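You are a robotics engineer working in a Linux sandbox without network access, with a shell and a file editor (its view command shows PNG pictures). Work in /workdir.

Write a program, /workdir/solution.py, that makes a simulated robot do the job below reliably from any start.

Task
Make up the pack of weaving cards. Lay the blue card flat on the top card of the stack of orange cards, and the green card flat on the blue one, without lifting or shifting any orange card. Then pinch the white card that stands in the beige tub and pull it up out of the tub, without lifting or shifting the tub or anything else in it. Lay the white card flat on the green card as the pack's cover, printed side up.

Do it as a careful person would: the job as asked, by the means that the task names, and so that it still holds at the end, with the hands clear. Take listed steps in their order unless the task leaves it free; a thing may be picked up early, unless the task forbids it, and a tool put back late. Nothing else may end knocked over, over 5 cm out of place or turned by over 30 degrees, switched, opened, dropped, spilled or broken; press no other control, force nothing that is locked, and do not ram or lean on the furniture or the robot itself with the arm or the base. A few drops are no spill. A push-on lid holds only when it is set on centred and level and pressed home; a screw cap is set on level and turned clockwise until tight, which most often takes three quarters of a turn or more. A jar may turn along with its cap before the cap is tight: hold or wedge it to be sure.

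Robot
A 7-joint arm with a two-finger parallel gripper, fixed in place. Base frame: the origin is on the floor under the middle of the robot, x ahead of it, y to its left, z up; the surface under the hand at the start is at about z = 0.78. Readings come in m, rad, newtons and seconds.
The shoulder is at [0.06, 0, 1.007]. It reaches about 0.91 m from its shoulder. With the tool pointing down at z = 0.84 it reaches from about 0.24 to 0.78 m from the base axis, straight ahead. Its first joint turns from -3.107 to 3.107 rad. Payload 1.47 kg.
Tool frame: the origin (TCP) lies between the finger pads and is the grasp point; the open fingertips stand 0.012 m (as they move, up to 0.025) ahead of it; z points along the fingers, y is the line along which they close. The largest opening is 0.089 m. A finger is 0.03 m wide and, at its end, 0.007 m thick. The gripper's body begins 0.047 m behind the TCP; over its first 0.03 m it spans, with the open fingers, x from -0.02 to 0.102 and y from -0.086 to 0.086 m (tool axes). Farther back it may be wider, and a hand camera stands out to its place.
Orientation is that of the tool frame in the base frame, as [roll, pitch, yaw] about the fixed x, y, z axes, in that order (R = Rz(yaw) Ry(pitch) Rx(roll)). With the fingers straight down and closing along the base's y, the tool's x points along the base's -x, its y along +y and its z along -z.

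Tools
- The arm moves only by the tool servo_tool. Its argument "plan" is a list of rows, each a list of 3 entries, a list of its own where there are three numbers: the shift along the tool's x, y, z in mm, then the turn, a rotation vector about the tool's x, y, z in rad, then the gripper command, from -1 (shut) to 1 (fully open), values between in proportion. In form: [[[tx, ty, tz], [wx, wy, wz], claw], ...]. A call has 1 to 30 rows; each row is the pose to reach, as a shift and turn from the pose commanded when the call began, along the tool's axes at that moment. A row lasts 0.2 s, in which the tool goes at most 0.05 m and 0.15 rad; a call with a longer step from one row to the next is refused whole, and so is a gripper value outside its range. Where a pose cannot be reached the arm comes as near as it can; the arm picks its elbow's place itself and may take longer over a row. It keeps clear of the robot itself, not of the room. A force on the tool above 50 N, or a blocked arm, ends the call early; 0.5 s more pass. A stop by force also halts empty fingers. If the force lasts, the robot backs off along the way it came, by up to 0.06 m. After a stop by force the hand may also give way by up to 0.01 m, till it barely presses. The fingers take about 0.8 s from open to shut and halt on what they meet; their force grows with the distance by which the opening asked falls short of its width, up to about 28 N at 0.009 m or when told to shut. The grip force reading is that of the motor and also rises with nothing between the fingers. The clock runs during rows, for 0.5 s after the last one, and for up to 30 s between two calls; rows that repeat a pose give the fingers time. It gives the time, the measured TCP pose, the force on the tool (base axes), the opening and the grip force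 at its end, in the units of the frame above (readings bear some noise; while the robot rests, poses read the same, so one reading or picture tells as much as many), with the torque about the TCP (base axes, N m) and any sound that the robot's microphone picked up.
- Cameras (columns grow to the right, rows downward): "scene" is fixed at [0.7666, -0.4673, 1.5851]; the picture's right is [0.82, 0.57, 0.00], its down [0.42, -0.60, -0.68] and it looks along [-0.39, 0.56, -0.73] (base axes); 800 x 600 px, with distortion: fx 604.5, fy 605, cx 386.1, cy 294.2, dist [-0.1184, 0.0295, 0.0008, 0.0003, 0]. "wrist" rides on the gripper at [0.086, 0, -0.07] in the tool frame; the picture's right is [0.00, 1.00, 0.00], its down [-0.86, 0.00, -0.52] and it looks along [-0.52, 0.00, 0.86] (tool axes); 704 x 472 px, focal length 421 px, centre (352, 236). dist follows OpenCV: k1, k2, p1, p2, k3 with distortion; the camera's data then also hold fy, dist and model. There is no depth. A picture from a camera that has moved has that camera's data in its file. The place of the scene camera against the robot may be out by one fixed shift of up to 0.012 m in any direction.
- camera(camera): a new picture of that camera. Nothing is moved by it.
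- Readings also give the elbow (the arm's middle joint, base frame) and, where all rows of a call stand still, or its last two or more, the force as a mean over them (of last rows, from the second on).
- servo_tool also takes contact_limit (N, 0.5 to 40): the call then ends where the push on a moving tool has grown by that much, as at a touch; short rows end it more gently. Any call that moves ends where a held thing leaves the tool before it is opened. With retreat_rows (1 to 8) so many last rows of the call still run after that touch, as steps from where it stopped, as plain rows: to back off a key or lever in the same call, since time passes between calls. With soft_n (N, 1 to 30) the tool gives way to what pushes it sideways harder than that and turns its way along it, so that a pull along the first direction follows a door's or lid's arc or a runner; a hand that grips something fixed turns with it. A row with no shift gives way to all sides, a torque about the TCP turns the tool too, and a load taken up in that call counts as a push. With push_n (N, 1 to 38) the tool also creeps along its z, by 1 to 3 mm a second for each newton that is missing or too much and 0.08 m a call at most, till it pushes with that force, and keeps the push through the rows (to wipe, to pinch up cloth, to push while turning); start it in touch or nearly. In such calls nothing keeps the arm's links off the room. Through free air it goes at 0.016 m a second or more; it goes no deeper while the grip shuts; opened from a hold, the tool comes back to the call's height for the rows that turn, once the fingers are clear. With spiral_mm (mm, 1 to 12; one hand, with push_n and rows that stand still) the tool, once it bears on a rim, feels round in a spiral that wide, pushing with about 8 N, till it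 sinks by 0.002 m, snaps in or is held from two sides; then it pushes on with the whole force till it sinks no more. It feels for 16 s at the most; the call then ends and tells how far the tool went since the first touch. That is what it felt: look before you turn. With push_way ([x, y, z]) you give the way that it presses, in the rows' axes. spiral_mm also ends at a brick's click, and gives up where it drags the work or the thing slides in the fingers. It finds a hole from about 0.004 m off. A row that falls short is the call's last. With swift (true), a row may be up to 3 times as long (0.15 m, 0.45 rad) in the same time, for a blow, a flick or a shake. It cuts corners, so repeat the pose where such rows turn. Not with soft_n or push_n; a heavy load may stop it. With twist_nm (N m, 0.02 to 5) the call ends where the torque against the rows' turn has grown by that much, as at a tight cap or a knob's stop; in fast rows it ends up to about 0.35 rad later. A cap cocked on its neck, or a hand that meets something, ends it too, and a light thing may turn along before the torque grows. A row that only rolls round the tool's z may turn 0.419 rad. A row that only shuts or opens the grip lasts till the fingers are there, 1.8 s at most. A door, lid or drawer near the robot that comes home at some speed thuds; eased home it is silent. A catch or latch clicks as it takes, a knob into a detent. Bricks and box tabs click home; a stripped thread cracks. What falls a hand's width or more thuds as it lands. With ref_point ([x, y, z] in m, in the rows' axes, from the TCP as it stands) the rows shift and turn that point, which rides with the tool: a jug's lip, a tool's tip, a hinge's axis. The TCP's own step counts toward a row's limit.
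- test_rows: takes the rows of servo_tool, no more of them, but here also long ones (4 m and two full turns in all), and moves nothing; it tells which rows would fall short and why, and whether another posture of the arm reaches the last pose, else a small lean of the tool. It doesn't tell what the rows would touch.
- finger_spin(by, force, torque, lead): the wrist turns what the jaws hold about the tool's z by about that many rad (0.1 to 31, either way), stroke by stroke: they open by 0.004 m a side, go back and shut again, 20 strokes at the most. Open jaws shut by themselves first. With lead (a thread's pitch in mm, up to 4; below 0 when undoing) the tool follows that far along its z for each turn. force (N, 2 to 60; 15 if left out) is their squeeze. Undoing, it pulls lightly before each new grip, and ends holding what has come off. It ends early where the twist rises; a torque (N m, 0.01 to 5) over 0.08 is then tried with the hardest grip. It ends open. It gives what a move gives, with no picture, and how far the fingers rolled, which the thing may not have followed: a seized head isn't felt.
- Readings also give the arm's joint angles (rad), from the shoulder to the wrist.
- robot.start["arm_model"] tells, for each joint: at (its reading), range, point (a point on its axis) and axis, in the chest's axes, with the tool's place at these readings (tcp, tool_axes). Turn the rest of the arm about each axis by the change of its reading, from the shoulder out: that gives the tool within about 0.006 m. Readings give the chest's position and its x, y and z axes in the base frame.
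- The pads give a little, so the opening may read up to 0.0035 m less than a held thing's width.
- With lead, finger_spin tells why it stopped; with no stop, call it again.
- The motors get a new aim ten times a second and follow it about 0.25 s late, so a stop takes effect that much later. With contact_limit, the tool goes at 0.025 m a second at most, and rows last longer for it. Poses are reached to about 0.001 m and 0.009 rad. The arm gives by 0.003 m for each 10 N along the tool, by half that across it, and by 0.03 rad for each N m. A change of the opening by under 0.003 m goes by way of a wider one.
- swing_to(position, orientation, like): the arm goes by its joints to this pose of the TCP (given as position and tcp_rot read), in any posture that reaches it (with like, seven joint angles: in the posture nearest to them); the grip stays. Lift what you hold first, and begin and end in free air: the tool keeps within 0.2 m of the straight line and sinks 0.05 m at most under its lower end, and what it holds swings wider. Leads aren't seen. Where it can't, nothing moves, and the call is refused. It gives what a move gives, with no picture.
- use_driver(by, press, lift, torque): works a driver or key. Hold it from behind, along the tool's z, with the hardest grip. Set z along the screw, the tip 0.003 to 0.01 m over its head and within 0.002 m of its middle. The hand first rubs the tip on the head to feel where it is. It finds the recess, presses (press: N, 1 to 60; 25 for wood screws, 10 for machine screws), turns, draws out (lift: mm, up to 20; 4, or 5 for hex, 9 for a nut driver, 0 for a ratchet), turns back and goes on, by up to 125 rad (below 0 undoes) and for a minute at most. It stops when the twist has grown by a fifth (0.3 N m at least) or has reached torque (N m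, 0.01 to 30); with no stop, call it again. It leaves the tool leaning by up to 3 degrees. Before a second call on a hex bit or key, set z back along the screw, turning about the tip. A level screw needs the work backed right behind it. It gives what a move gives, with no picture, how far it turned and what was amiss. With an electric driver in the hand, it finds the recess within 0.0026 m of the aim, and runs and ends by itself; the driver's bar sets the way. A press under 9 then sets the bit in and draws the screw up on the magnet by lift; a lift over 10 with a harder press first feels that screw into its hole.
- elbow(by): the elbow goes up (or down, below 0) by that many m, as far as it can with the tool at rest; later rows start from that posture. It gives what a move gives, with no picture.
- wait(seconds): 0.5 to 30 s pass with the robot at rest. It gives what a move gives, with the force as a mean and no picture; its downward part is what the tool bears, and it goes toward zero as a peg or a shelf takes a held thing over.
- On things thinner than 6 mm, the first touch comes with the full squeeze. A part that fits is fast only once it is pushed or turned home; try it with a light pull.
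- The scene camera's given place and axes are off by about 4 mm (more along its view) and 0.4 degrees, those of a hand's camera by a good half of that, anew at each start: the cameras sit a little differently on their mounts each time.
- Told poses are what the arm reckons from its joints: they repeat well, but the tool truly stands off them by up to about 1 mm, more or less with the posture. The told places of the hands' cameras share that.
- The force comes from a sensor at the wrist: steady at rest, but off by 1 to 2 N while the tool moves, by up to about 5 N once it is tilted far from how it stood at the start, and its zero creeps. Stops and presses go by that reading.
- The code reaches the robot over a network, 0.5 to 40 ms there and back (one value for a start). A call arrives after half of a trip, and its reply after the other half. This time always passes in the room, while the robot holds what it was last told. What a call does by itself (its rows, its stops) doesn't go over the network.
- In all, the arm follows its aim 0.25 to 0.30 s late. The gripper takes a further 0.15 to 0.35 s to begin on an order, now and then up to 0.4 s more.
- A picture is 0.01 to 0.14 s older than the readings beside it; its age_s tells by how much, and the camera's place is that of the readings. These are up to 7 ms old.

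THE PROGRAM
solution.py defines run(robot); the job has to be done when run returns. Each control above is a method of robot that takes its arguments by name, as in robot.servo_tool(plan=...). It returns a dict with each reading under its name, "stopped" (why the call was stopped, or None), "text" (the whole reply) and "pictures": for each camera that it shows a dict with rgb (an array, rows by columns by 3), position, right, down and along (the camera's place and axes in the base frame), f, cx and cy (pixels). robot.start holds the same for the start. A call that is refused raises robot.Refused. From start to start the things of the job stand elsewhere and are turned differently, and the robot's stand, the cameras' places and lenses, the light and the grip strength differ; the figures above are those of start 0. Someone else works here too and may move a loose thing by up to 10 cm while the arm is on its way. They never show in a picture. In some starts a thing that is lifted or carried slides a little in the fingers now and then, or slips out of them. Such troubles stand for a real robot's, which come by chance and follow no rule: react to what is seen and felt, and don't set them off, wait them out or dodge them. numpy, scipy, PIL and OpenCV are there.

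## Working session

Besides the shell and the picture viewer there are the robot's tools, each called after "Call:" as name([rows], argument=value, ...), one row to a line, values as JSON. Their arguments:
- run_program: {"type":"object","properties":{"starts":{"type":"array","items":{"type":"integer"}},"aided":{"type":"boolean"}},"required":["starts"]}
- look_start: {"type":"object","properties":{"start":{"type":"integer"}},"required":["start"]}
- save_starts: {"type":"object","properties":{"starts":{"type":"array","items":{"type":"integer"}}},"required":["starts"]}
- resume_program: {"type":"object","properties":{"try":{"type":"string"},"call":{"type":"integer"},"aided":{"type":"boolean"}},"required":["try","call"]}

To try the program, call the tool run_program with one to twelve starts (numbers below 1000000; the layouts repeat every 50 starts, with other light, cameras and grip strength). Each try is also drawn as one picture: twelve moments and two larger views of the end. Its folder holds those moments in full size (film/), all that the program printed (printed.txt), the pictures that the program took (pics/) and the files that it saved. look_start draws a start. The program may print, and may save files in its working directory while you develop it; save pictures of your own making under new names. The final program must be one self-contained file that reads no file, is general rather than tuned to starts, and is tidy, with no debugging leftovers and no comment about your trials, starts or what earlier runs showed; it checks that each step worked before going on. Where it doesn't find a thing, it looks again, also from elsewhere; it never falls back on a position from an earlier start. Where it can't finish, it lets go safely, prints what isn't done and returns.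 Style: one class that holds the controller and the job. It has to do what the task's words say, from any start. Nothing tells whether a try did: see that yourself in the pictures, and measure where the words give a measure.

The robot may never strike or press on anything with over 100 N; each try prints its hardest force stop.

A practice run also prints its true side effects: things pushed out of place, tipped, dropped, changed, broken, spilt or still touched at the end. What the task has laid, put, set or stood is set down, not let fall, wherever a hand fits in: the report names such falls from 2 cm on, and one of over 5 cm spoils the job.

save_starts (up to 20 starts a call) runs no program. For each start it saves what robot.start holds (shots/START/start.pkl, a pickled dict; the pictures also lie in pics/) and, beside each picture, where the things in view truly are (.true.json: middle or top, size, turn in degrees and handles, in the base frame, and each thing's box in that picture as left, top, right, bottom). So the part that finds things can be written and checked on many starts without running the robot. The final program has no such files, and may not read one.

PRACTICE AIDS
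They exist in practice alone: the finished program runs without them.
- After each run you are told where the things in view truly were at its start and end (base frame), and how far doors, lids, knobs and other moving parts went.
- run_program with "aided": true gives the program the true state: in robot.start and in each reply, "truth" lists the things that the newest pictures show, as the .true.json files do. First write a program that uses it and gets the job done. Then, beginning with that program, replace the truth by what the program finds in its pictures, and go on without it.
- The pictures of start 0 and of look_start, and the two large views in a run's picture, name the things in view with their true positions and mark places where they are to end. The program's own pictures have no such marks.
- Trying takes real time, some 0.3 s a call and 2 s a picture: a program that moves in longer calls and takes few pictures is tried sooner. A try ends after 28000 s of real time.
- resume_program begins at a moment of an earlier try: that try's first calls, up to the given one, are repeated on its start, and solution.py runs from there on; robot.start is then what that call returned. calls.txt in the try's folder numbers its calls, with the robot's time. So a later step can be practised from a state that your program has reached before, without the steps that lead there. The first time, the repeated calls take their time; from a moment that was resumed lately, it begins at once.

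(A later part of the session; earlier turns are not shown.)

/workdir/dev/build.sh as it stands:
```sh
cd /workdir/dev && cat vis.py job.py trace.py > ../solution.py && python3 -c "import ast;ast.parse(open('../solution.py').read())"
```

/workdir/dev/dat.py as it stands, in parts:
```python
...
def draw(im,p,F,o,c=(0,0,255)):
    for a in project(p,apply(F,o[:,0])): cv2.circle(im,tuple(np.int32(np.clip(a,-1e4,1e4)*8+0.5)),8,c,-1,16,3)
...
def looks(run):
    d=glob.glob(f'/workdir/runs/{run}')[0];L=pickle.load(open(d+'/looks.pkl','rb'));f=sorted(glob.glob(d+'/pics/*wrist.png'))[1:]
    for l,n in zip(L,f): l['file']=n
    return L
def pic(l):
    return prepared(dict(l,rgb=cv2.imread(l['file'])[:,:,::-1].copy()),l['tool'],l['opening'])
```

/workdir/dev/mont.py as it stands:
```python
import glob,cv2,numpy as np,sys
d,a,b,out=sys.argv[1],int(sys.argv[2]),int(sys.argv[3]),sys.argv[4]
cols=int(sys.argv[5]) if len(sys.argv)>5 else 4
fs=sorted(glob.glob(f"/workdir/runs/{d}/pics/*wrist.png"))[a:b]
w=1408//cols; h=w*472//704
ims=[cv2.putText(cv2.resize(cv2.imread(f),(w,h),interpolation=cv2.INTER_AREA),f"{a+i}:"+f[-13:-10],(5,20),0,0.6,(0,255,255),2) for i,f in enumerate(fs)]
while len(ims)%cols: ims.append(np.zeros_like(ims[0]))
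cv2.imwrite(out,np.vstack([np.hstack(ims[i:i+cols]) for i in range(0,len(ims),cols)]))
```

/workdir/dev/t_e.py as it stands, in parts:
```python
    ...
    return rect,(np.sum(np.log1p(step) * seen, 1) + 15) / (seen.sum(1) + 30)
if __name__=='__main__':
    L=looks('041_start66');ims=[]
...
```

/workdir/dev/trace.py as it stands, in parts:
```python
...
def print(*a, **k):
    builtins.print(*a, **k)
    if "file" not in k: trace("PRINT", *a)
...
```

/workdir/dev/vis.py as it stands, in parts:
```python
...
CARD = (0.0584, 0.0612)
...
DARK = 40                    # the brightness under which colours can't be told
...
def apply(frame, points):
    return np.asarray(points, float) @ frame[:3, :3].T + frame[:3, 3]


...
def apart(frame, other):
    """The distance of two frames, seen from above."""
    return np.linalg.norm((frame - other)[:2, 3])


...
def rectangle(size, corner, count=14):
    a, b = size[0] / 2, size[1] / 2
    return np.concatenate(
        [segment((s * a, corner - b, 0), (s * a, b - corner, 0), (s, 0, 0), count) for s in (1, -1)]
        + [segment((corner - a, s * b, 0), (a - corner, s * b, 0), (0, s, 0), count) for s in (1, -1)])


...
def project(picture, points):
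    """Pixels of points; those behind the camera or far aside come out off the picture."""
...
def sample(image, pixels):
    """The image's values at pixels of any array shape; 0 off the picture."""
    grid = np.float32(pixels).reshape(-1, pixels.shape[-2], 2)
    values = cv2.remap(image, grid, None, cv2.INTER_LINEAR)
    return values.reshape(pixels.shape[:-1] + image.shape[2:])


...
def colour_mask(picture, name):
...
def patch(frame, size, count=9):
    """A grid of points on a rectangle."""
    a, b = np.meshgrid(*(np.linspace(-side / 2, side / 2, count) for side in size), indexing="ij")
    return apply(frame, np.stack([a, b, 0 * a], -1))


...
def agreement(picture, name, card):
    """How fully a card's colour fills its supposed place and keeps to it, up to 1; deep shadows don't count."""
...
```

View /workdir/dev/m134.png

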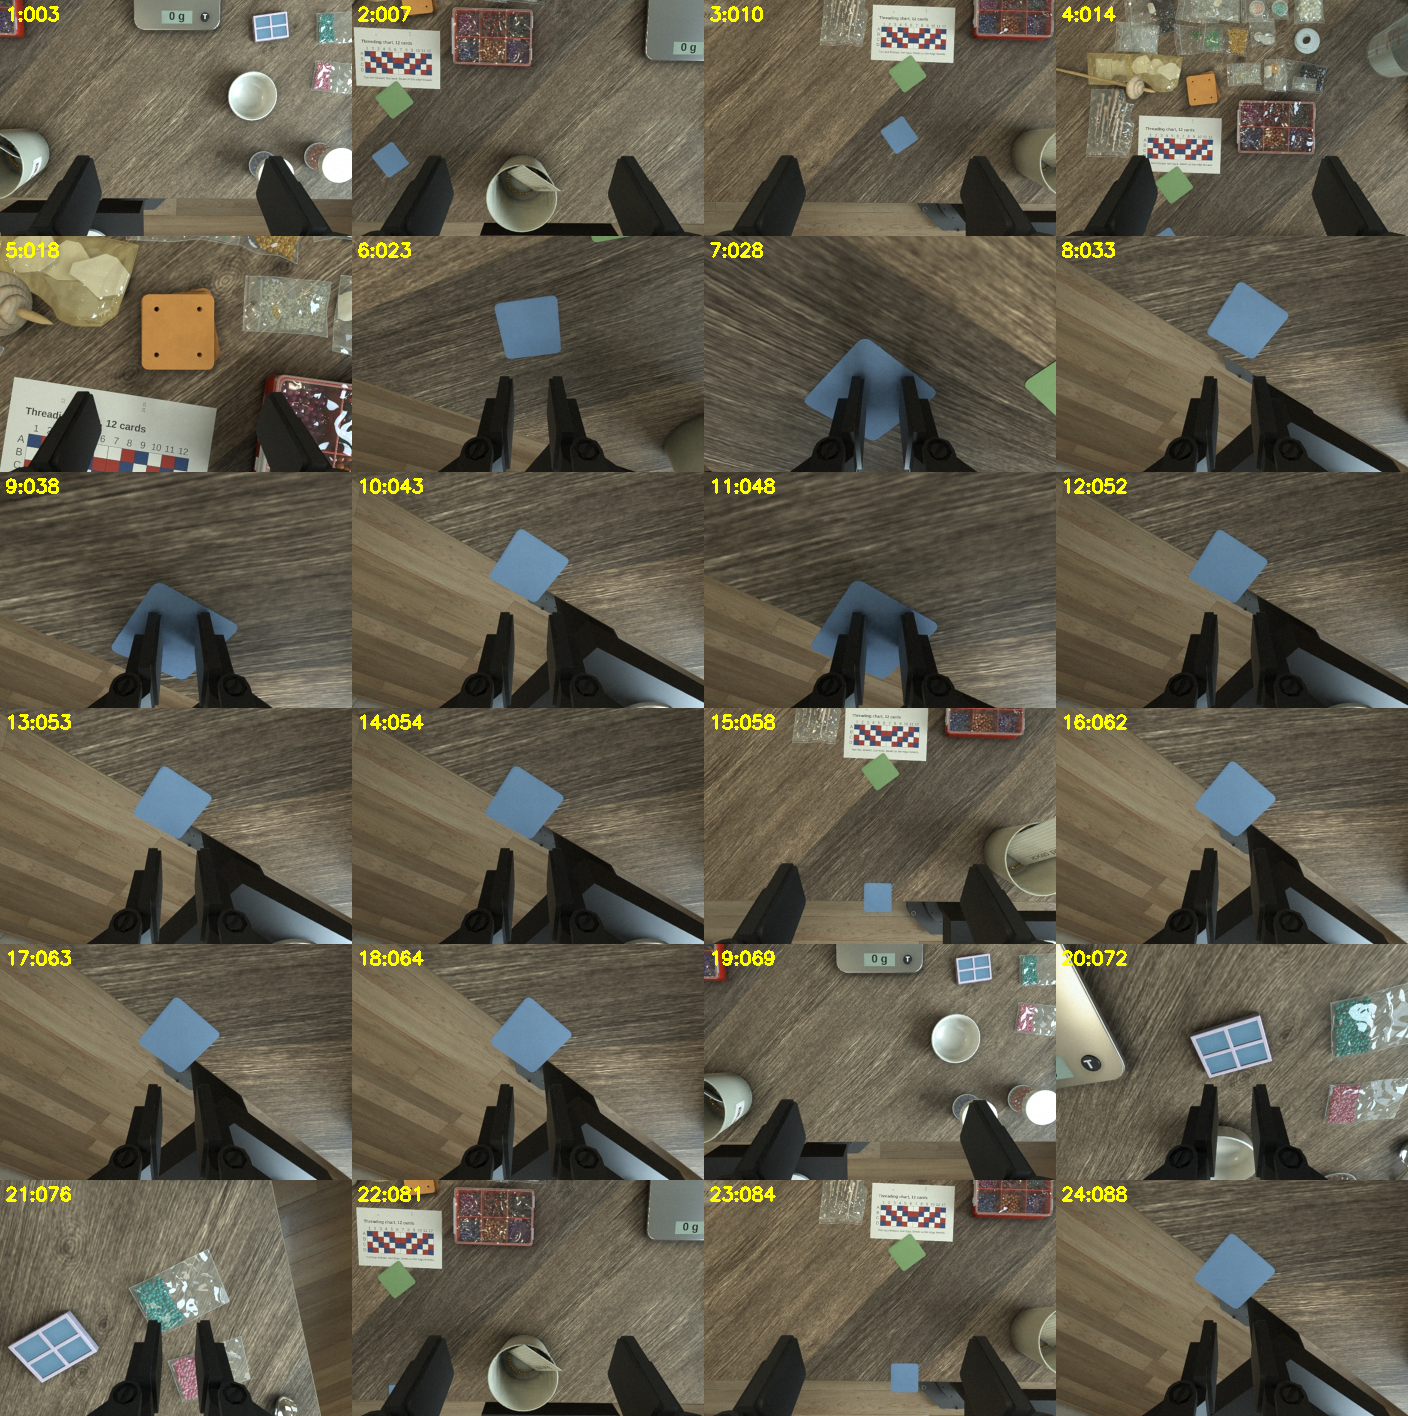

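View /workdir/dev/m138.png

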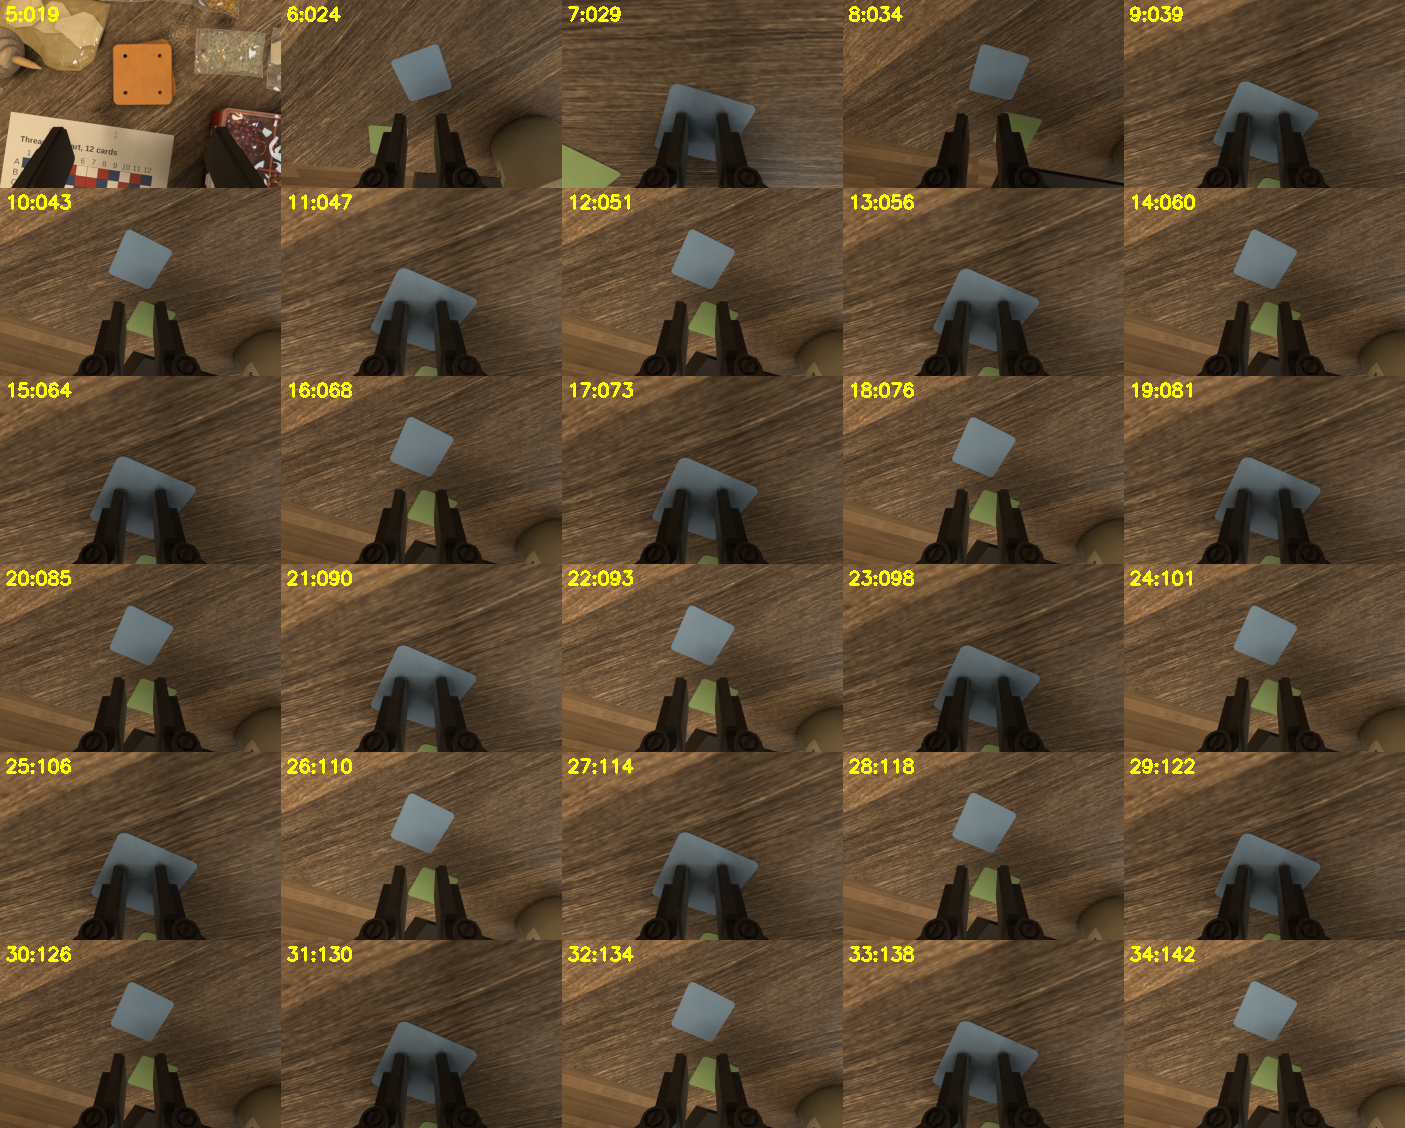

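```bash
cd /workdir; cp solution.py dev/clean_058.py; sh dev/build.sh; ls dev; cat runs/058_start138/pics/039_wrist.json
```

```text
__pycache__
a.png
build.sh
chart.py
clean_052.py
clean_058.py
dat.py
data
exp1.py
exp2.py
exp3.py
exp4.py
exp5.py
exp6.py
exp7.py
exp8.py
exp9.py
final.sh
h.py
head.py
job.py
job_018.py
job_021.py
job_024.py
job_027.py
job_037.py
job_056.py
kin.py
lint.py
m0.png
m1.png
m121.png
m134.png
m138.png
m171.png
m2.png
mont.py
stats.py
sum.py
t_c.py
t_cal.py
t_ch.py
t_chart.py
t_cov.py
t_cov2.py
t_d.py
t_e.py
t_e2.py
t_f2.py
t_fing.py
t_h.py
t_hh.py
t_hv.py
t_hw.py
t_l.py
t_m.py
t_mv.py
t_n.py
t_op.py
t_ov.py
t_pw.py
t_q.py
t_r.py
t_sz.py
t_tub.py
t_v.py
t_w.py
t_wp.py
t_z.py
table.py
trace.py
vis.py
vis_021.py
vis_024.py
vis_027.py
vis_037.py
vis_056.py
w0.png
{"position": [0.4547, 0.3617, 0.8765], "right": [0.4174, -0.9088, -0.001], "down": [-0.7788, -0.3583, 0.5148], "along": [-0.4682, -0.2141, -0.8573], "f": 420.9, "cx": 352.0, "cy": 236.0, "age_s": 0.051}
```

Call:
run_program(starts=[134,138])

```text
start 134: the program ran to its end; ended at 274 s after 198 calls; force stops 0; side effects: none; picture: runs/059_start134/film.png
truly, at the start (base frame, m): blue card blank middle [0.366, 0.399, 0.78], turned 125.0 degrees; weaving card middle [0.699, 0.321, 0.789], turned -83.0 degrees; green card blank middle [0.497, 0.382, 0.781], turned 36.0 degrees; pasteboard stock card middle [0.349, 0.094, 0.845], turned 146.0 degrees; waste tub middle [0.327, 0.109, 0.828], turned 55.0 degrees; brass bead bangle middle [0.327, 0.109, 0.787], turned 55.0 degrees; bead scale tare button middle [0.604, -0.275, 0.799], slid to -0.0 (shut 0.0, open 0.002); bead box lid middle [0.621, 0.173, 0.805], turned to -0.0 degrees (shut 0.0, open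 170.0); red bead box middle [0.621, 0.17, 0.792], turned -91.0 degrees; measuring jug middle [0.76, -0.078, 0.852], turned 180.0 degrees; bead dish middle [0.45, -0.37, 0.796], turned -90.0 degrees
truly, at the end (base frame, m): pasteboard stock card middle [0.699, 0.32, 0.792], turned 7.0 degrees; waste tub middle [0.327, 0.109, 0.828], turned 55.0 degrees; brass bead bangle middle [0.327, 0.109, 0.787], turned 55.0 degrees; bead box lid middle [0.621, 0.173, 0.805], turned to -0.0 degrees (shut 0.0, open 170.0); red bead box middle [0.621, 0.17, 0.792], turned -91.0 degrees; threading chart middle [0.547, 0.371, 0.78], its own corners [[0.489, 0.46, 0.78], [0.486, 0.284, 0.78], [0.604, 0.282, 0.78], [0.607, 0.458, 0.78]], 100% lying open; black bead bag middle [0.73, 0.115, 0.786], turned -90.0 degrees; gold bugle bead bag middle [0.73, 0.166, 0.783], turned -90.0 degrees; clear seed bead bag middle [0.732, 0.232, 0.783], turned -90.0 degrees; measuring jug middle [0.76, -0.078, 0.852], turned 180.0 degrees
truly, parts that move: bead scale tare button slides from 0 (shut) to 2 (open) mm: -0 at the start, -0 to -0 on the way, -0 at the end; bead box lid turns from 0 (shut) to 170 (open) degrees: -0 at the start, -0 to -0 on the way, -0 at the end; sealer time dial turns from 0 (shut) to 120 (open) degrees: 0 at the start, 0 to 0 on the way, 0 at the end
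The pack is made up: blue, green and the white cover.

start 138: the program ran to its end; ended at 562 s after 461 calls; force stops 0; side effects: none; picture: runs/059_start138/film.png
truly, at the start (base frame, m): blue card blank middle [0.413, 0.233, 0.78], turned -63.0 degrees; weaving card middle [0.699, 0.271, 0.789], turned -83.0 degrees; green card blank middle [0.296, 0.273, 0.78], turned -89.0 degrees; pasteboard stock card middle [0.307, 0.054, 0.838], turned 34.0 degrees; waste tub middle [0.317, 0.061, 0.828], turned -54.0 degrees; bead scale tare button middle [0.604, -0.325, 0.799], slid to -0.0 (shut 0.0, open 0.002); brass bead bangle middle [0.317, 0.061, 0.787], turned -54.0 degrees; bead dish middle [0.45, -0.42, 0.796], turned -90.0 degrees; bead scale middle [0.69, -0.27, 0.789], turned -90.0 degrees; measuring jug middle [0.76, -0.128, 0.852], turned 180.0 degrees; blue bead jar lid middle [0.3, -0.46, 0.837], turned -90.0 degrees; bead box lid middle [0.621, 0.123, 0.805], turned to -0.0 degrees (shut 0.0, open 170.0); red bead box middle [0.621, 0.12, 0.792], turned -91.0 degrees; blue bead jar middle [0.3, -0.46, 0.81], turned -90.0 degrees; resin pendant mould middle [0.59, -0.46, 0.785], turned -82.0 degrees; black bead bag middle [0.73, 0.065, 0.786], turned -90.0 degrees
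truly, at the end (base frame, m): pasteboard stock card middle [0.698, 0.272, 0.792], turned 7.0 degrees; waste tub middle [0.317, 0.061, 0.828], turned -54.0 degrees; brass bead bangle middle [0.317, 0.061, 0.787], turned -54.0 degrees; bead box lid middle [0.621, 0.123, 0.805], turned to -0.0 degrees (shut 0.0, open 170.0); red bead box middle [0.621, 0.12, 0.792], turned -91.0 degrees; threading chart middle [0.583, 0.32, 0.78], its own corners [[0.527, 0.41, 0.78], [0.521, 0.234, 0.78], [0.639, 0.23, 0.78], [0.645, 0.406, 0.78]], 100% lying open; black bead bag middle [0.73, 0.065, 0.786], turned -90.0 degrees; gold bugle bead bag middle [0.73, 0.116, 0.783], turned -90.0 degrees; clear seed bead bag middle [0.732, 0.182, 0.783], turned -90.0 degrees; measuring jug middle [0.76, -0.128, 0.852], turned 180.0 degrees
truly, parts that move: bead scale tare button slides from 0 (shut) to 2 (open) mm: -0 at the start, -0 to -0 on the way, -0 at the end; bead box lid turns from 0 (shut) to 170 (open) degrees: -0 at the start, -0 to -0 on the way, -0 at the end
The blue card: the card does not come to the edge.
The blue card: the card does not come to the edge.
The pack is made up: blue, green and the white cover.
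```

```bash
cd /workdir; cp dev/clean_058.py solution.py; cut -c1-200 runs/059_start134/trace.txt | sed -n 1,60p; grep still runs/059_start138/trace.txt | awk '{printf "%s ", $4}'; echo; cat dev/t_mv.py | head -40; cat dev/dat.py | head -30
```

```text
21 on pack top orange [-1.166 -1.18   0.89 ]
21 edge [0.222 0.1   0.78 ] tub [0.327 0.109 0.875] pack [0.699 0.321 0.791] 6.656088518535727
26 blue at [0.366 0.399 0.781] inset 144.9 skew -35.0 berth [0.26 0.4 ] table 0.7800 overlap 0.00 room 60
32 still blue 1.00
42 blue at [0.268 0.386 0.781] inset 46.4 skew -2.6 berth [0.26 0.39] table 0.7801 overlap 0.00 room 76
47 still blue 1.00
88 blue at [0.233 0.388 0.781] inset 11.8 skew -0.0 berth [0.26 0.39] table 0.7801 overlap 0.00 room 78
93 still blue 1.00
108 blue at [0.23  0.389 0.781] inset 9.3 skew 0.0 berth [0.26 0.39] table 0.7801 overlap 0.00 room 79
114 before pinch [-0.266 -3.055  0.   ] q 1.00
118 pinch 0.0580 of 0.0612 [ 0.1  0.  -0.7]
122 hold [0.053 2.357 5.859] [ 0.192  0.593 -0.136] q 0.79 w 0.0580
127 hold [0.036 0.051 0.153] [-0.037  0.377 -0.054] q 0.82 w 0.0580
127 dip 17.0 lacking -0.4
129 hold [ 0.002  0.089 -0.05 ] [-0.508 -0.586 -0.045] q 0.78 w 0.0580
129 dip 16.5 lacking -0.0
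130 down [-0.222 -0.272  0.476] [0.1 0.3 0.4] [0.15, 0.771, 0.429, 1.559, -0.745, 0.602, 0.864]
137 on pack top orange None
137 laid blue [(array([-0.5  , -2.846,  0.   ]), 0, 1.0)]
141 green at [0.497 0.382 0.781] inset 276.5 skew -36.7 berth [0.26 0.38] table 0.7801 overlap 0.00 room 11
146 still green 1.00
154 green at [0.455 0.381 0.781] inset 234.5 skew -37.3 berth [0.26 0.38] table 0.7801 overlap 0.00 room 41
160 still green 1.00
169 green at [0.348 0.37  0.781] inset 127.5 skew -1.8 berth [0.26 0.38] table 0.7801 overlap 0.00 room 75
174 still green 1.00
184 green at [0.251 0.369 0.781] inset 30.0 skew 2.9 berth [0.26 0.38] table 0.7801 overlap 0.00 room 59
188 still green 1.00
193 green at [0.231 0.369 0.781] inset 9.9 skew 0.1 berth [0.26 0.38] table 0.7801 overlap 0.00 room 58
200 before pinch [-0.547 -0.349  0.   ] q 1.00
204 pinch 0.0608 of 0.0612 [ 0.2 -0.2 -0.7]
207 hold [ 1.123 -1.111  0.531] [ 0.223 -0.37   0.092] q 1.00 w 0.0608
211 hold [-0.004 -0.002  0.045] [ 0.08   0.166 -0.074] q 1.00 w 0.0608
211 dip 11.0 lacking -0.4
212 hold [0.057 0.01  0.034] [-0.129  0.203 -0.014] q 1.00 w 0.0608
212 dip 11.0 lacking -0.4
214 down [ 0.084  0.484 -0.168] [ 0.2 -0.2 -0.8] [0.183, 0.737, 0.375, 1.628, -0.88, 0.501, 1.011]
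219 on pack top blue None
219 laid green [(array([-0.093, -0.112,  0.   ]), 0, 0.91)]
223 tub [0.78, 0.01, 0.05, 0.01, 0.03, 0.02]
223 cover [0.357 0.095 0.86 ] [145.696  59.87 ] q 0.96 False edge on True [0.304, -0.504, 0.019, 2.388, -0.021, 1.162, 0.33]
229 tub [0.8, 0.01, 0.01, 0.08, 0.02, 0.02]
229 cover [0.35  0.094 0.847] [145.629  59.683] q 0.95 True edge on False [0.017, -0.391, 0.691, 2.288, -0.183, 1.503, 2.248]
239 cover close [0.349 0.094 0.846] q 1.00 59.7533429451022 True
243 pinch 0.0760 of 0.0764 [ 0.2 -0.5 -0.5]
247 hold [0.164 0.13  0.454] [ 1.76  -0.857  0.096] q 0.85 w 0.0760
252 hold [0.043 0.087 0.06 ] [-0.423  0.232 -0.049] q 0.89 w 0.0760
258 hold [ 0.001 -0.068 -0.015] [ 0.068 -0.046  0.032] q 0.91 w 0.0760
258 dip 1.5 lacking -0.7
259 hold [ 0.034 -0.001  0.147] [ 0.18   0.088 -0.023] q 0.91 w 0.0760
259 dip 1.5 lacking -0.3
261 down [ 0.629 -0.465  0.024] [ 0.8 -0.4 -1. ] [0.227, 0.649, 0.305, 1.803, -1.529, 0.389, 1.669]
266 on pack top green None
266 laid white [(array([0.787, 0.07 , 0.   ]), 0, 1.0)]
270 PRINT The pack is made up: blue, green and the white cover.
1.00 0.85 0.84 0.81 0.81 0.82 0.81 0.82 0.82 0.78 0.84 0.81 0.81 0.80 0.84 0.85 0.79 0.83 0.81 0.80 0.81 0.80 0.85 0.84 0.81 0.82 0.81 0.82 0.82 0.81 0.80 0.83 0.80 0.80 0.82 0.80 0.80 0.83 0.80 0.80 0.78 0.80 0.80 0.79 0.81 0.87 1.00 1.00 1.00 1.00 
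from dat import *
import json
np.set_printoptions(precision=2)
for d in sorted(glob.glob(f'/workdir/runs/{sys.argv[1]}*')):
    run=d.split('/')[-1]
    L=looks(run);s=run.split('start')[1]
    st=pickle.load(open(f'/workdir/shots/{s}/start.pkl','rb'));T0=tool(st['position'],st['tcp_rot'])
    f=lambda ct:np.r_[ct[:3,3]*1000,Rotation.from_matrix(ct[:3,:3]).as_euler('xyz',degrees=True)]
    A=[]
    for i,l in enumerate(L):
        j=json.load(open(l['file'].replace('.png','.json')))
        told=camera_pose({k:np.array(j[k]) for k in('right','down','along','position')})
        A.append(f(np.linalg.inv(l['tool'])@told))
    A=np.array(A)
    print(run,'start',f(np.linalg.inv(T0)@camera_pose(st['pictures']['wrist'])),'mean',A.mean(0),'sd',A.std(0))
import sys,pickle,time;sys.path.insert(0,'/workdir/dev')
from vis import *
from mont import mont
np.set_printoptions(precision=2,suppress=True,linewidth=200)
def tool(p,r):
    T=np.eye(4);T[:3,:3]=Rotation.from_euler('xyz',r).as_matrix();T[:3,3]=p;return T
def data(s):
    V,T=pickle.load(open(f'/workdir/dev/data/{s}.pkl','rb'))
    d=pickle.load(open(f'/workdir/shots/{s}/start.pkl','rb'));T0=tool(d['position'],d['tcp_rot'])
    F,q=fit_outline([prepared(d['pictures']['wrist'])],T0,finger_outline(d['grip_width']),(0.005,0.005,0.005,0.004,0.004,0.004),(24,12,5,3,2))
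    E=np.linalg.inv(F)@T0;out={}
    for k,v in V.items():
        t=tool(v['tcp'],v['rot']);M=t@E@np.linalg.inv(t);v=dict(v)
        v['position']=apply(M,v['position'])
        for a in('right','down','along'):v[a]=M[:3,:3]@v[a]
        out[k]=prepared(v,t,v['w'])
    return out,T
def draw(im,p,F,o,c=(0,0,255)):
    for a in project(p,apply(F,o[:,0])): cv2.circle(im,tuple(np.int32(np.clip(a,-1e4,1e4)*8+0.5)),8,c,-1,16,3)
S=[1,2,4,6,13,38]
import glob
def looks(run):
    d=glob.glob(f'/workdir/runs/{run}')[0];L=pickle.load(open(d+'/looks.pkl','rb'));f=sorted(glob.glob(d+'/pics/*wrist.png'))[1:]
    for l,n in zip(L,f): l['file']=n
    return L
def pic(l):
    return prepared(dict(l,rgb=cv2.imread(l['file'])[:,:,::-1].copy()),l['tool'],l['opening'])
```

```bash
cd /workdir/dev; mv mont.py film.py; cat > mont.py <<'E'
import cv2,numpy as np
def mont(ims,out,cols=4,w=None):
    w=w or 1408//cols; h=w*ims[0].shape[0]//ims[0].shape[1]
    ims=[cv2.resize(i,(w,h),interpolation=cv2.INTER_AREA) for i in ims]
    while len(ims)%cols: ims.append(np.zeros_like(ims[0]))
    cv2.imwrite(out,np.vstack([np.hstack(ims[i:i+cols]) for i in range(0,len(ims),cols)]))
E
cat > t_a1.py <<'E'
from dat import *
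L=looks('059_start138'); ims=[]
for i in (6,8,10):
    l=L[i];p=pic(l);im=cv2.imread(l['file'])
    m=colour_mask(p,'blue');c=l['loose']['blue']
    o=im.copy();o[m>0]=(255,0,0);o[(p['light']<DARK)]//=3
    draw(o,p,c,rectangle(np.add(CARD,0.012),0)); draw(o,p,c,rectangle(np.subtract(CARD,0.012),0),(0,255,0))
    b=np.uint8(np.clip((p['blue']-p['red'])*300+150,0,255))
    ims+=[im,o,cv2.applyColorMap(b,cv2.COLORMAP_JET)]
    print(agreement(p,'blue',c))
L=looks('059_start134')
for l in L:
    if 45<l['t']<56:
        p=pic(l);im=cv2.imread(l['file']);m=colour_mask(p,'blue');o=im.copy();o[m>0]=(255,0,0)
        b=np.uint8(np.clip((p['blue']-p['red'])*300+150,0,255))
        ims+=[im,o,cv2.applyColorMap(b,cv2.COLORMAP_JET)]
        if len(ims)>=15:break
mont(ims,'m0.png',3)
ims=[cv2.imread(l['file']) for l in L if 139<l['t']<172]
mont(ims,'m1.png',3)
E
python3 t_a1.py
```

```text
1.0
0.8477157360406091
0.8415841584158416
```

View /workdir/dev/m0.png

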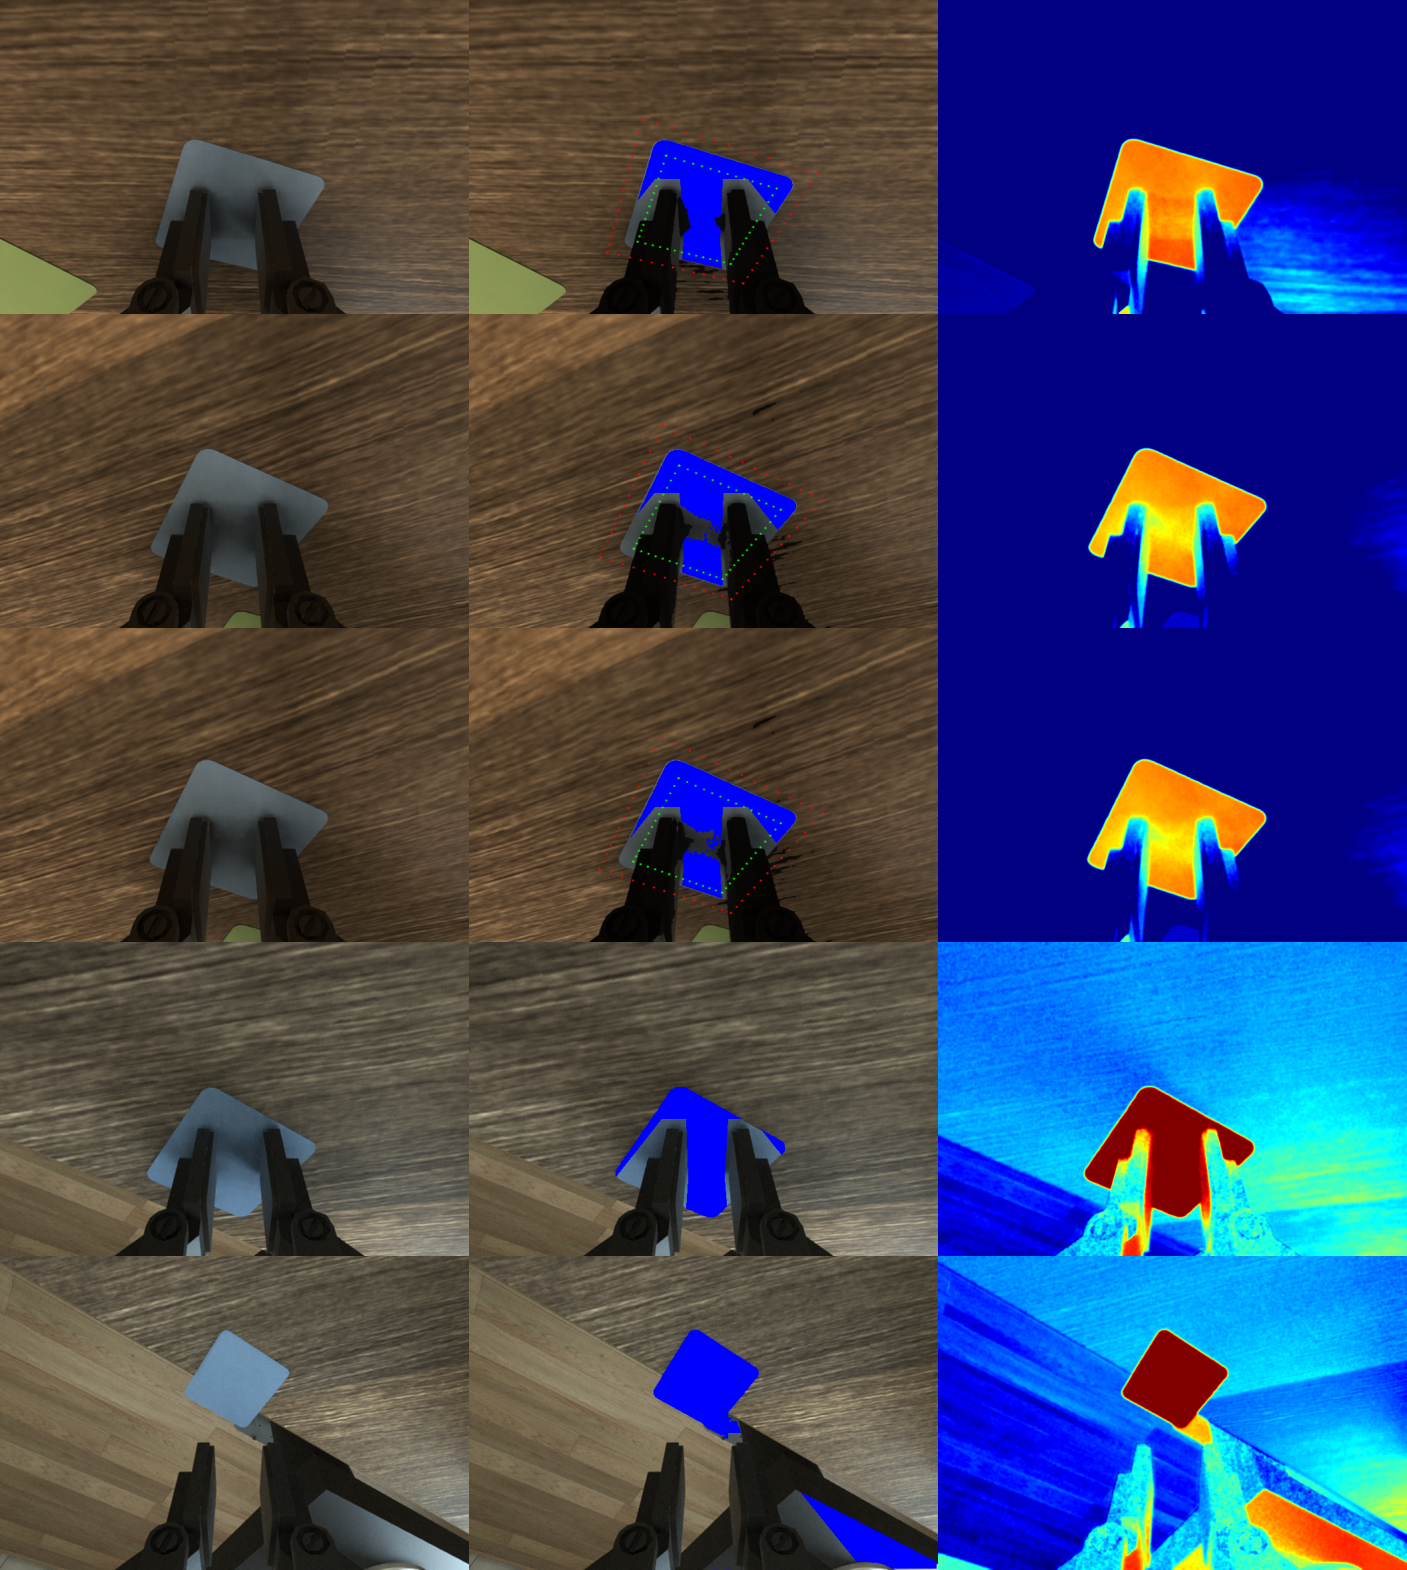

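View /workdir/dev/m1.png

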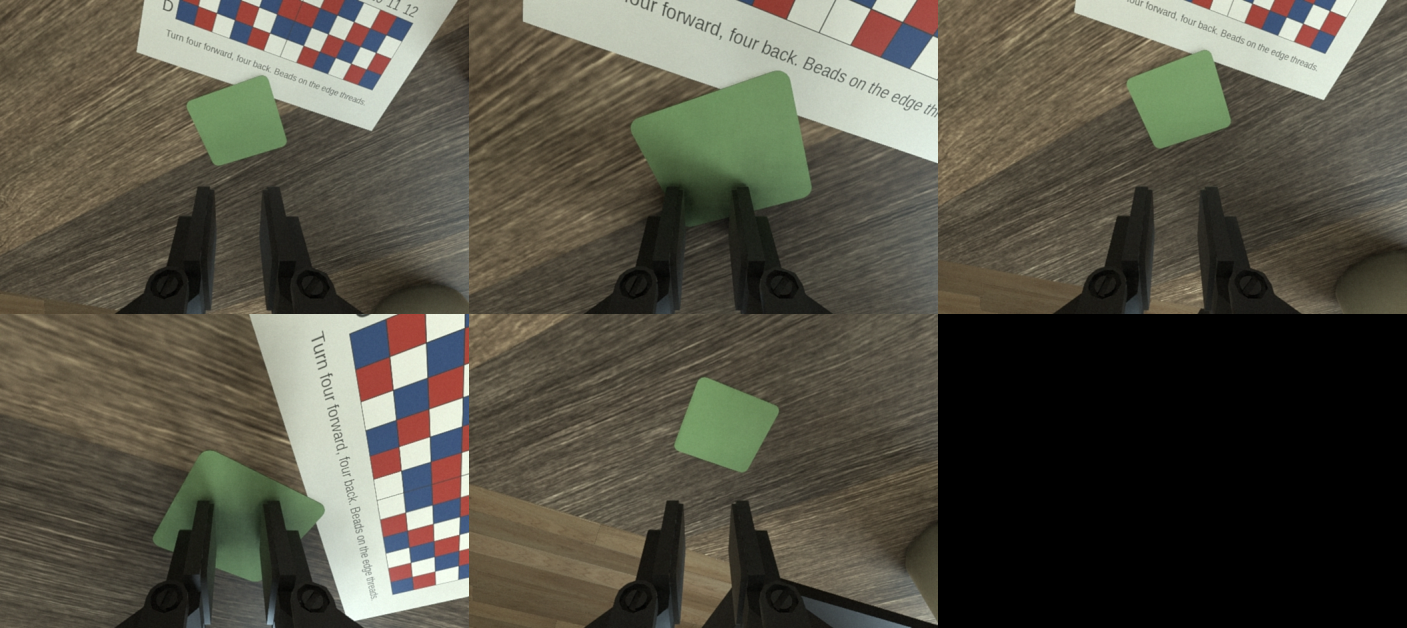

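```bash
cd /workdir/dev; ls -d ../runs/*start{34,84,134}; cat > t_a2.py <<'E'
from dat import *
from multiprocessing import Pool
def one(d):
    run=d.split('/')[-1]
    try: L=looks(run)
    except Exception: return None
    out={}
    for name in('blue','green'):
        R=[]
        for l in L:
            if 'loose' not in l or name not in l['loose'] or l['held'] is not None or 'file' not in l: continue
            c=l['loose'][name]
            if apart(c,l['tool'])>0.012 or l['tool'][2,3]>0.82: continue
            p=pic(l);px=project(p,patch(c,np.subtract(CARD,0.012),21));ok=(sample(p['free'],px)>.5)&(sample(p['light'],px)>DARK)
            r,b=sample(p['red'],px)[ok],sample(p['blue'],px)[ok]
            px=project(p,apply(c,rectangle(np.add(CARD,0.014),0,30)[:,0]))[None];ok=(sample(p['free'],px)>.5)&(sample(p['light'],px)>DARK)
            ro,bo=sample(p['red'],px)[ok],sample(p['blue'],px)[ok]
            if len(r)<20 or len(ro)<10: continue
            f=(lambda r,b:b-r) if name=='blue' else (lambda r,b:-r-b)
            R.append([np.percentile(f(r,b),3),np.median(f(r,b)),np.percentile(r,97),np.median(r),np.percentile(f(ro,bo),97),np.percentile(ro,3)])
        if R:
            R=np.array(R);out[name]=np.r_[R[:,0].min(),np.median(R[:,1]),R[:,2].max(),np.median(R[:,3]),R[:,4].max(),R[:,5].min()]
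    return run,out
if __name__=='__main__':
    D=[d for d in sorted(glob.glob('/workdir/runs/0[45][0-9]_*')) if glob.glob(d+'/looks.pkl') and d.split('/')[-1][:3] in('046','049','050','053','054','057','059')]
    for r in Pool(4).map(one,D):
        if r: print(r[0][4:],*[f"{k} {v}" for k,v in r[1].items()])
E
python3 t_a2.py
```

```text
../runs/027_start34
../runs/028_start34
../runs/031_start34
../runs/032_start84
../runs/058_start134
../runs/059_start134
start70 blue [ 0.24  0.28 -0.16 -0.18 -0.35  0.13] green [ 0.55  0.61 -0.15 -0.17  0.18  0.13]
start71 blue [ 0.18  0.23 -0.13 -0.16 -0.29  0.11] green [ 0.51  0.6  -0.13 -0.16  0.18  0.05]
start72 blue [ 0.16  0.21 -0.12 -0.14 -0.4   0.16] green [ 0.57  0.61 -0.1  -0.12  0.15  0.17]
start73 blue [ 0.3   0.36 -0.2  -0.23 -0.22  0.06] green [ 0.55  0.65 -0.19 -0.22  0.17  0.07]
start74 blue [ 0.29  0.32 -0.17 -0.19 -0.27  0.11] green [ 0.54  0.6  -0.15 -0.18  0.16  0.11]
start75 blue [ 0.32  0.36 -0.23 -0.26 -0.18  0.01] green [ 0.61  0.66 -0.22 -0.24  0.25  0.03]
start76 blue [-0.7   0.17  0.26 -0.13 -0.23  0.07] green [ 0.57  0.62 -0.11 -0.14  0.17  0.12]
start77 blue [ 0.35  0.4  -0.22 -0.26 -0.15  0.02] green [ 0.57  0.63 -0.21 -0.23  0.2   0.04]
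start78 blue [ 0.38  0.42 -0.24 -0.26 -0.2   0.05] green [ 0.56  0.61 -0.22 -0.25  0.18  0.04]
start79 blue [ 0.09  0.15 -0.09 -0.12 -0.37  0.14] green [ 0.57  0.63 -0.08 -0.11  0.18  0.17]
start80 blue [ 0.24  0.27 -0.16 -0.18 -0.35  0.13] green [ 0.59  0.63 -0.14 -0.17  0.16  0.13]
start100 blue [ 0.33  0.39 -0.2  -0.23 -0.25  0.08] green [ 0.53  0.6  -0.19 -0.21  0.15  0.07]
start103 blue [ 0.21  0.27 -0.14 -0.17 -0.3   0.11] green [ 0.55  0.6  -0.13 -0.16  0.14  0.11]
start104 blue [-0.28  0.44  0.08 -0.26 -0.1   0.02] green [ 0.55  0.6  -0.23 -0.25  0.11  0.05]
start106 blue [ 0.21  0.26 -0.16 -0.18 -0.09 -0.  ] green [ 0.54  0.6  -0.14 -0.17  0.19  0.07]
start107 blue [-0.45  0.23  0.15 -0.18  0.24 -0.19] green [ 0.58  0.64 -0.14 -0.17  0.21  0.11]
start81 blue [ 0.19  0.23 -0.13 -0.16 -0.31  0.12] green [ 0.56  0.61 -0.12 -0.15  0.15  0.15]
start83 blue [ 0.32  0.35 -0.17 -0.2  -0.13  0.06] green [ 0.53  0.57 -0.16 -0.19  0.12  0.11]
start85 blue [ 0.31  0.39 -0.23 -0.25 -0.2   0.03] green [ 0.5   0.61 -0.2  -0.23  0.22  0.03]
start86 blue [ 0.23  0.28 -0.18 -0.2  -0.35  0.1 ] green [ 0.62  0.66 -0.18 -0.19  0.21  0.1 ]
start87 blue [ 0.21  0.27 -0.15 -0.18 -0.11  0.03] green [ 0.54  0.63 -0.15 -0.18  0.19  0.09]
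start88 blue [ 0.33  0.37 -0.19 -0.21 -0.15  0.05] green [ 0.51  0.56 -0.18 -0.2   0.15  0.08]
start89 blue [ 0.14  0.2  -0.1  -0.13 -0.47  0.19] green [ 0.52  0.59 -0.09 -0.11  0.15  0.2 ]
start113 blue [ 0.24  0.3  -0.18 -0.21 -0.34  0.1 ] green [ 0.59  0.64 -0.17 -0.19  0.2   0.01]
start163 blue [ 0.23  0.27 -0.15 -0.18 -0.26  0.09] green [ 0.58  0.62 -0.14 -0.16  0.17  0.03]
start171 blue [ 0.22  0.26 -0.13 -0.16 -0.24  0.11] green [ 0.04  0.53  0.17 -0.15  0.5  -0.14]
start134 blue [ 0.38  0.45 -0.23 -0.26 -0.09  0.  ] green [ 0.49  0.6  -0.22 -0.25  0.16 -0.04]
start138 blue [ 0.02  0.11 -0.05 -0.09 -0.38  0.17] green [ 0.56  0.59 -0.05 -0.07  0.15  0.21]
```

```bash
cd /workdir/dev; cat > t_a3.py <<'E'
from dat import *
from multiprocessing import Pool
def tint(p,c,size):
    px=project(p,patch(c,np.subtract(size,0.02),11));ok=(sample(p['free'],px)>.5)
    return np.array([np.median(sample(p[k],px)[ok]) for k in('red','blue')]) if ok.mean()>.9 else None
def one(d):
    run=d.split('/')[-1]
    L=looks(run)
    if len(L)<12 or 'loose' not in L[5] or L[4].get('pack') is None: return None
    P=[pic(l) for l in L[:4]]
    med=[np.median(np.concatenate([p[k][(p['free']>0)&(p['light']>DARK)][::7] for p in P])) for k in('red','blue')]
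    out=[med]
    for name in('blue','green'):
        t=[x for p in P if (x:=tint(p,L[4]['loose'][name],CARD)) is not None]
        out.append(np.mean(t,0) if t else [np.nan]*2)
    out.append(tint(pic(L[4]),L[4]['pack'],CARD))
    w=tint(pic(L[-2]),L[-2]['pack'],CARD); out.append(w if w is not None else [np.nan]*2)
    return run,np.array(out,float)
if __name__=='__main__':
    D=[d for d in sorted(glob.glob('/workdir/runs/0[345][0-9]_*')) if glob.glob(d+'/looks.pkl') and d.split('/')[-1][:3] in('033','037','041','046','049','050','053','054','057','059')]
    R=[r for r in Pool(4).map(one,D) if r]
    A=np.array([r[1] for r in R]);print(len(A))
    np.set_printoptions(precision=3)
    for i,n in enumerate(('wood','blue','green','orange','white')):
        X=A[:,i];Y=X-A[:,0]
        print(n,'abs mean',np.nanmean(X,0),'min',np.nanmin(X,0),'max',np.nanmax(X,0),'| rel mean',np.nanmean(Y,0),'sd',np.nanstd(Y,0),'min',np.nanmin(Y,0),'max',np.nanmax(Y,0))
    pickle.dump(R,open('tints.pkl','wb'))
E
python3 t_a3.py
```

```text
46
wood abs mean [ 0.145 -0.269] min [ 0.067 -0.345] max [ 0.236 -0.167] | rel mean [0. 0.] sd [0. 0.] min [0. 0.] max [0. 0.]
blue abs mean [-0.198  0.104] min [-0.279  0.035] max [-0.113  0.198] | rel mean [-0.343  0.373] sd [0.01  0.015] min [-0.363  0.329] max [-0.32   0.409]
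green abs mean [-0.18  -0.445] min [-0.25 -0.52] max [-0.104 -0.316] | rel mean [-0.324 -0.177] sd [0.012 0.017] min [-0.35  -0.216] max [-0.3  -0.15]
orange abs mean [ 0.374 -0.711] min [ 0.263 -0.809] max [ 0.481 -0.605] | rel mean [ 0.229 -0.442] sd [0.019 0.019] min [ 0.145 -0.474] max [ 0.26  -0.355]
white abs mean [ 0.023 -0.151] min [-0.048 -0.247] max [ 0.131 -0.005] | rel mean [-0.121  0.117] sd [0.019 0.038] min [-0.193  0.077] max [-0.094  0.31 ]
```

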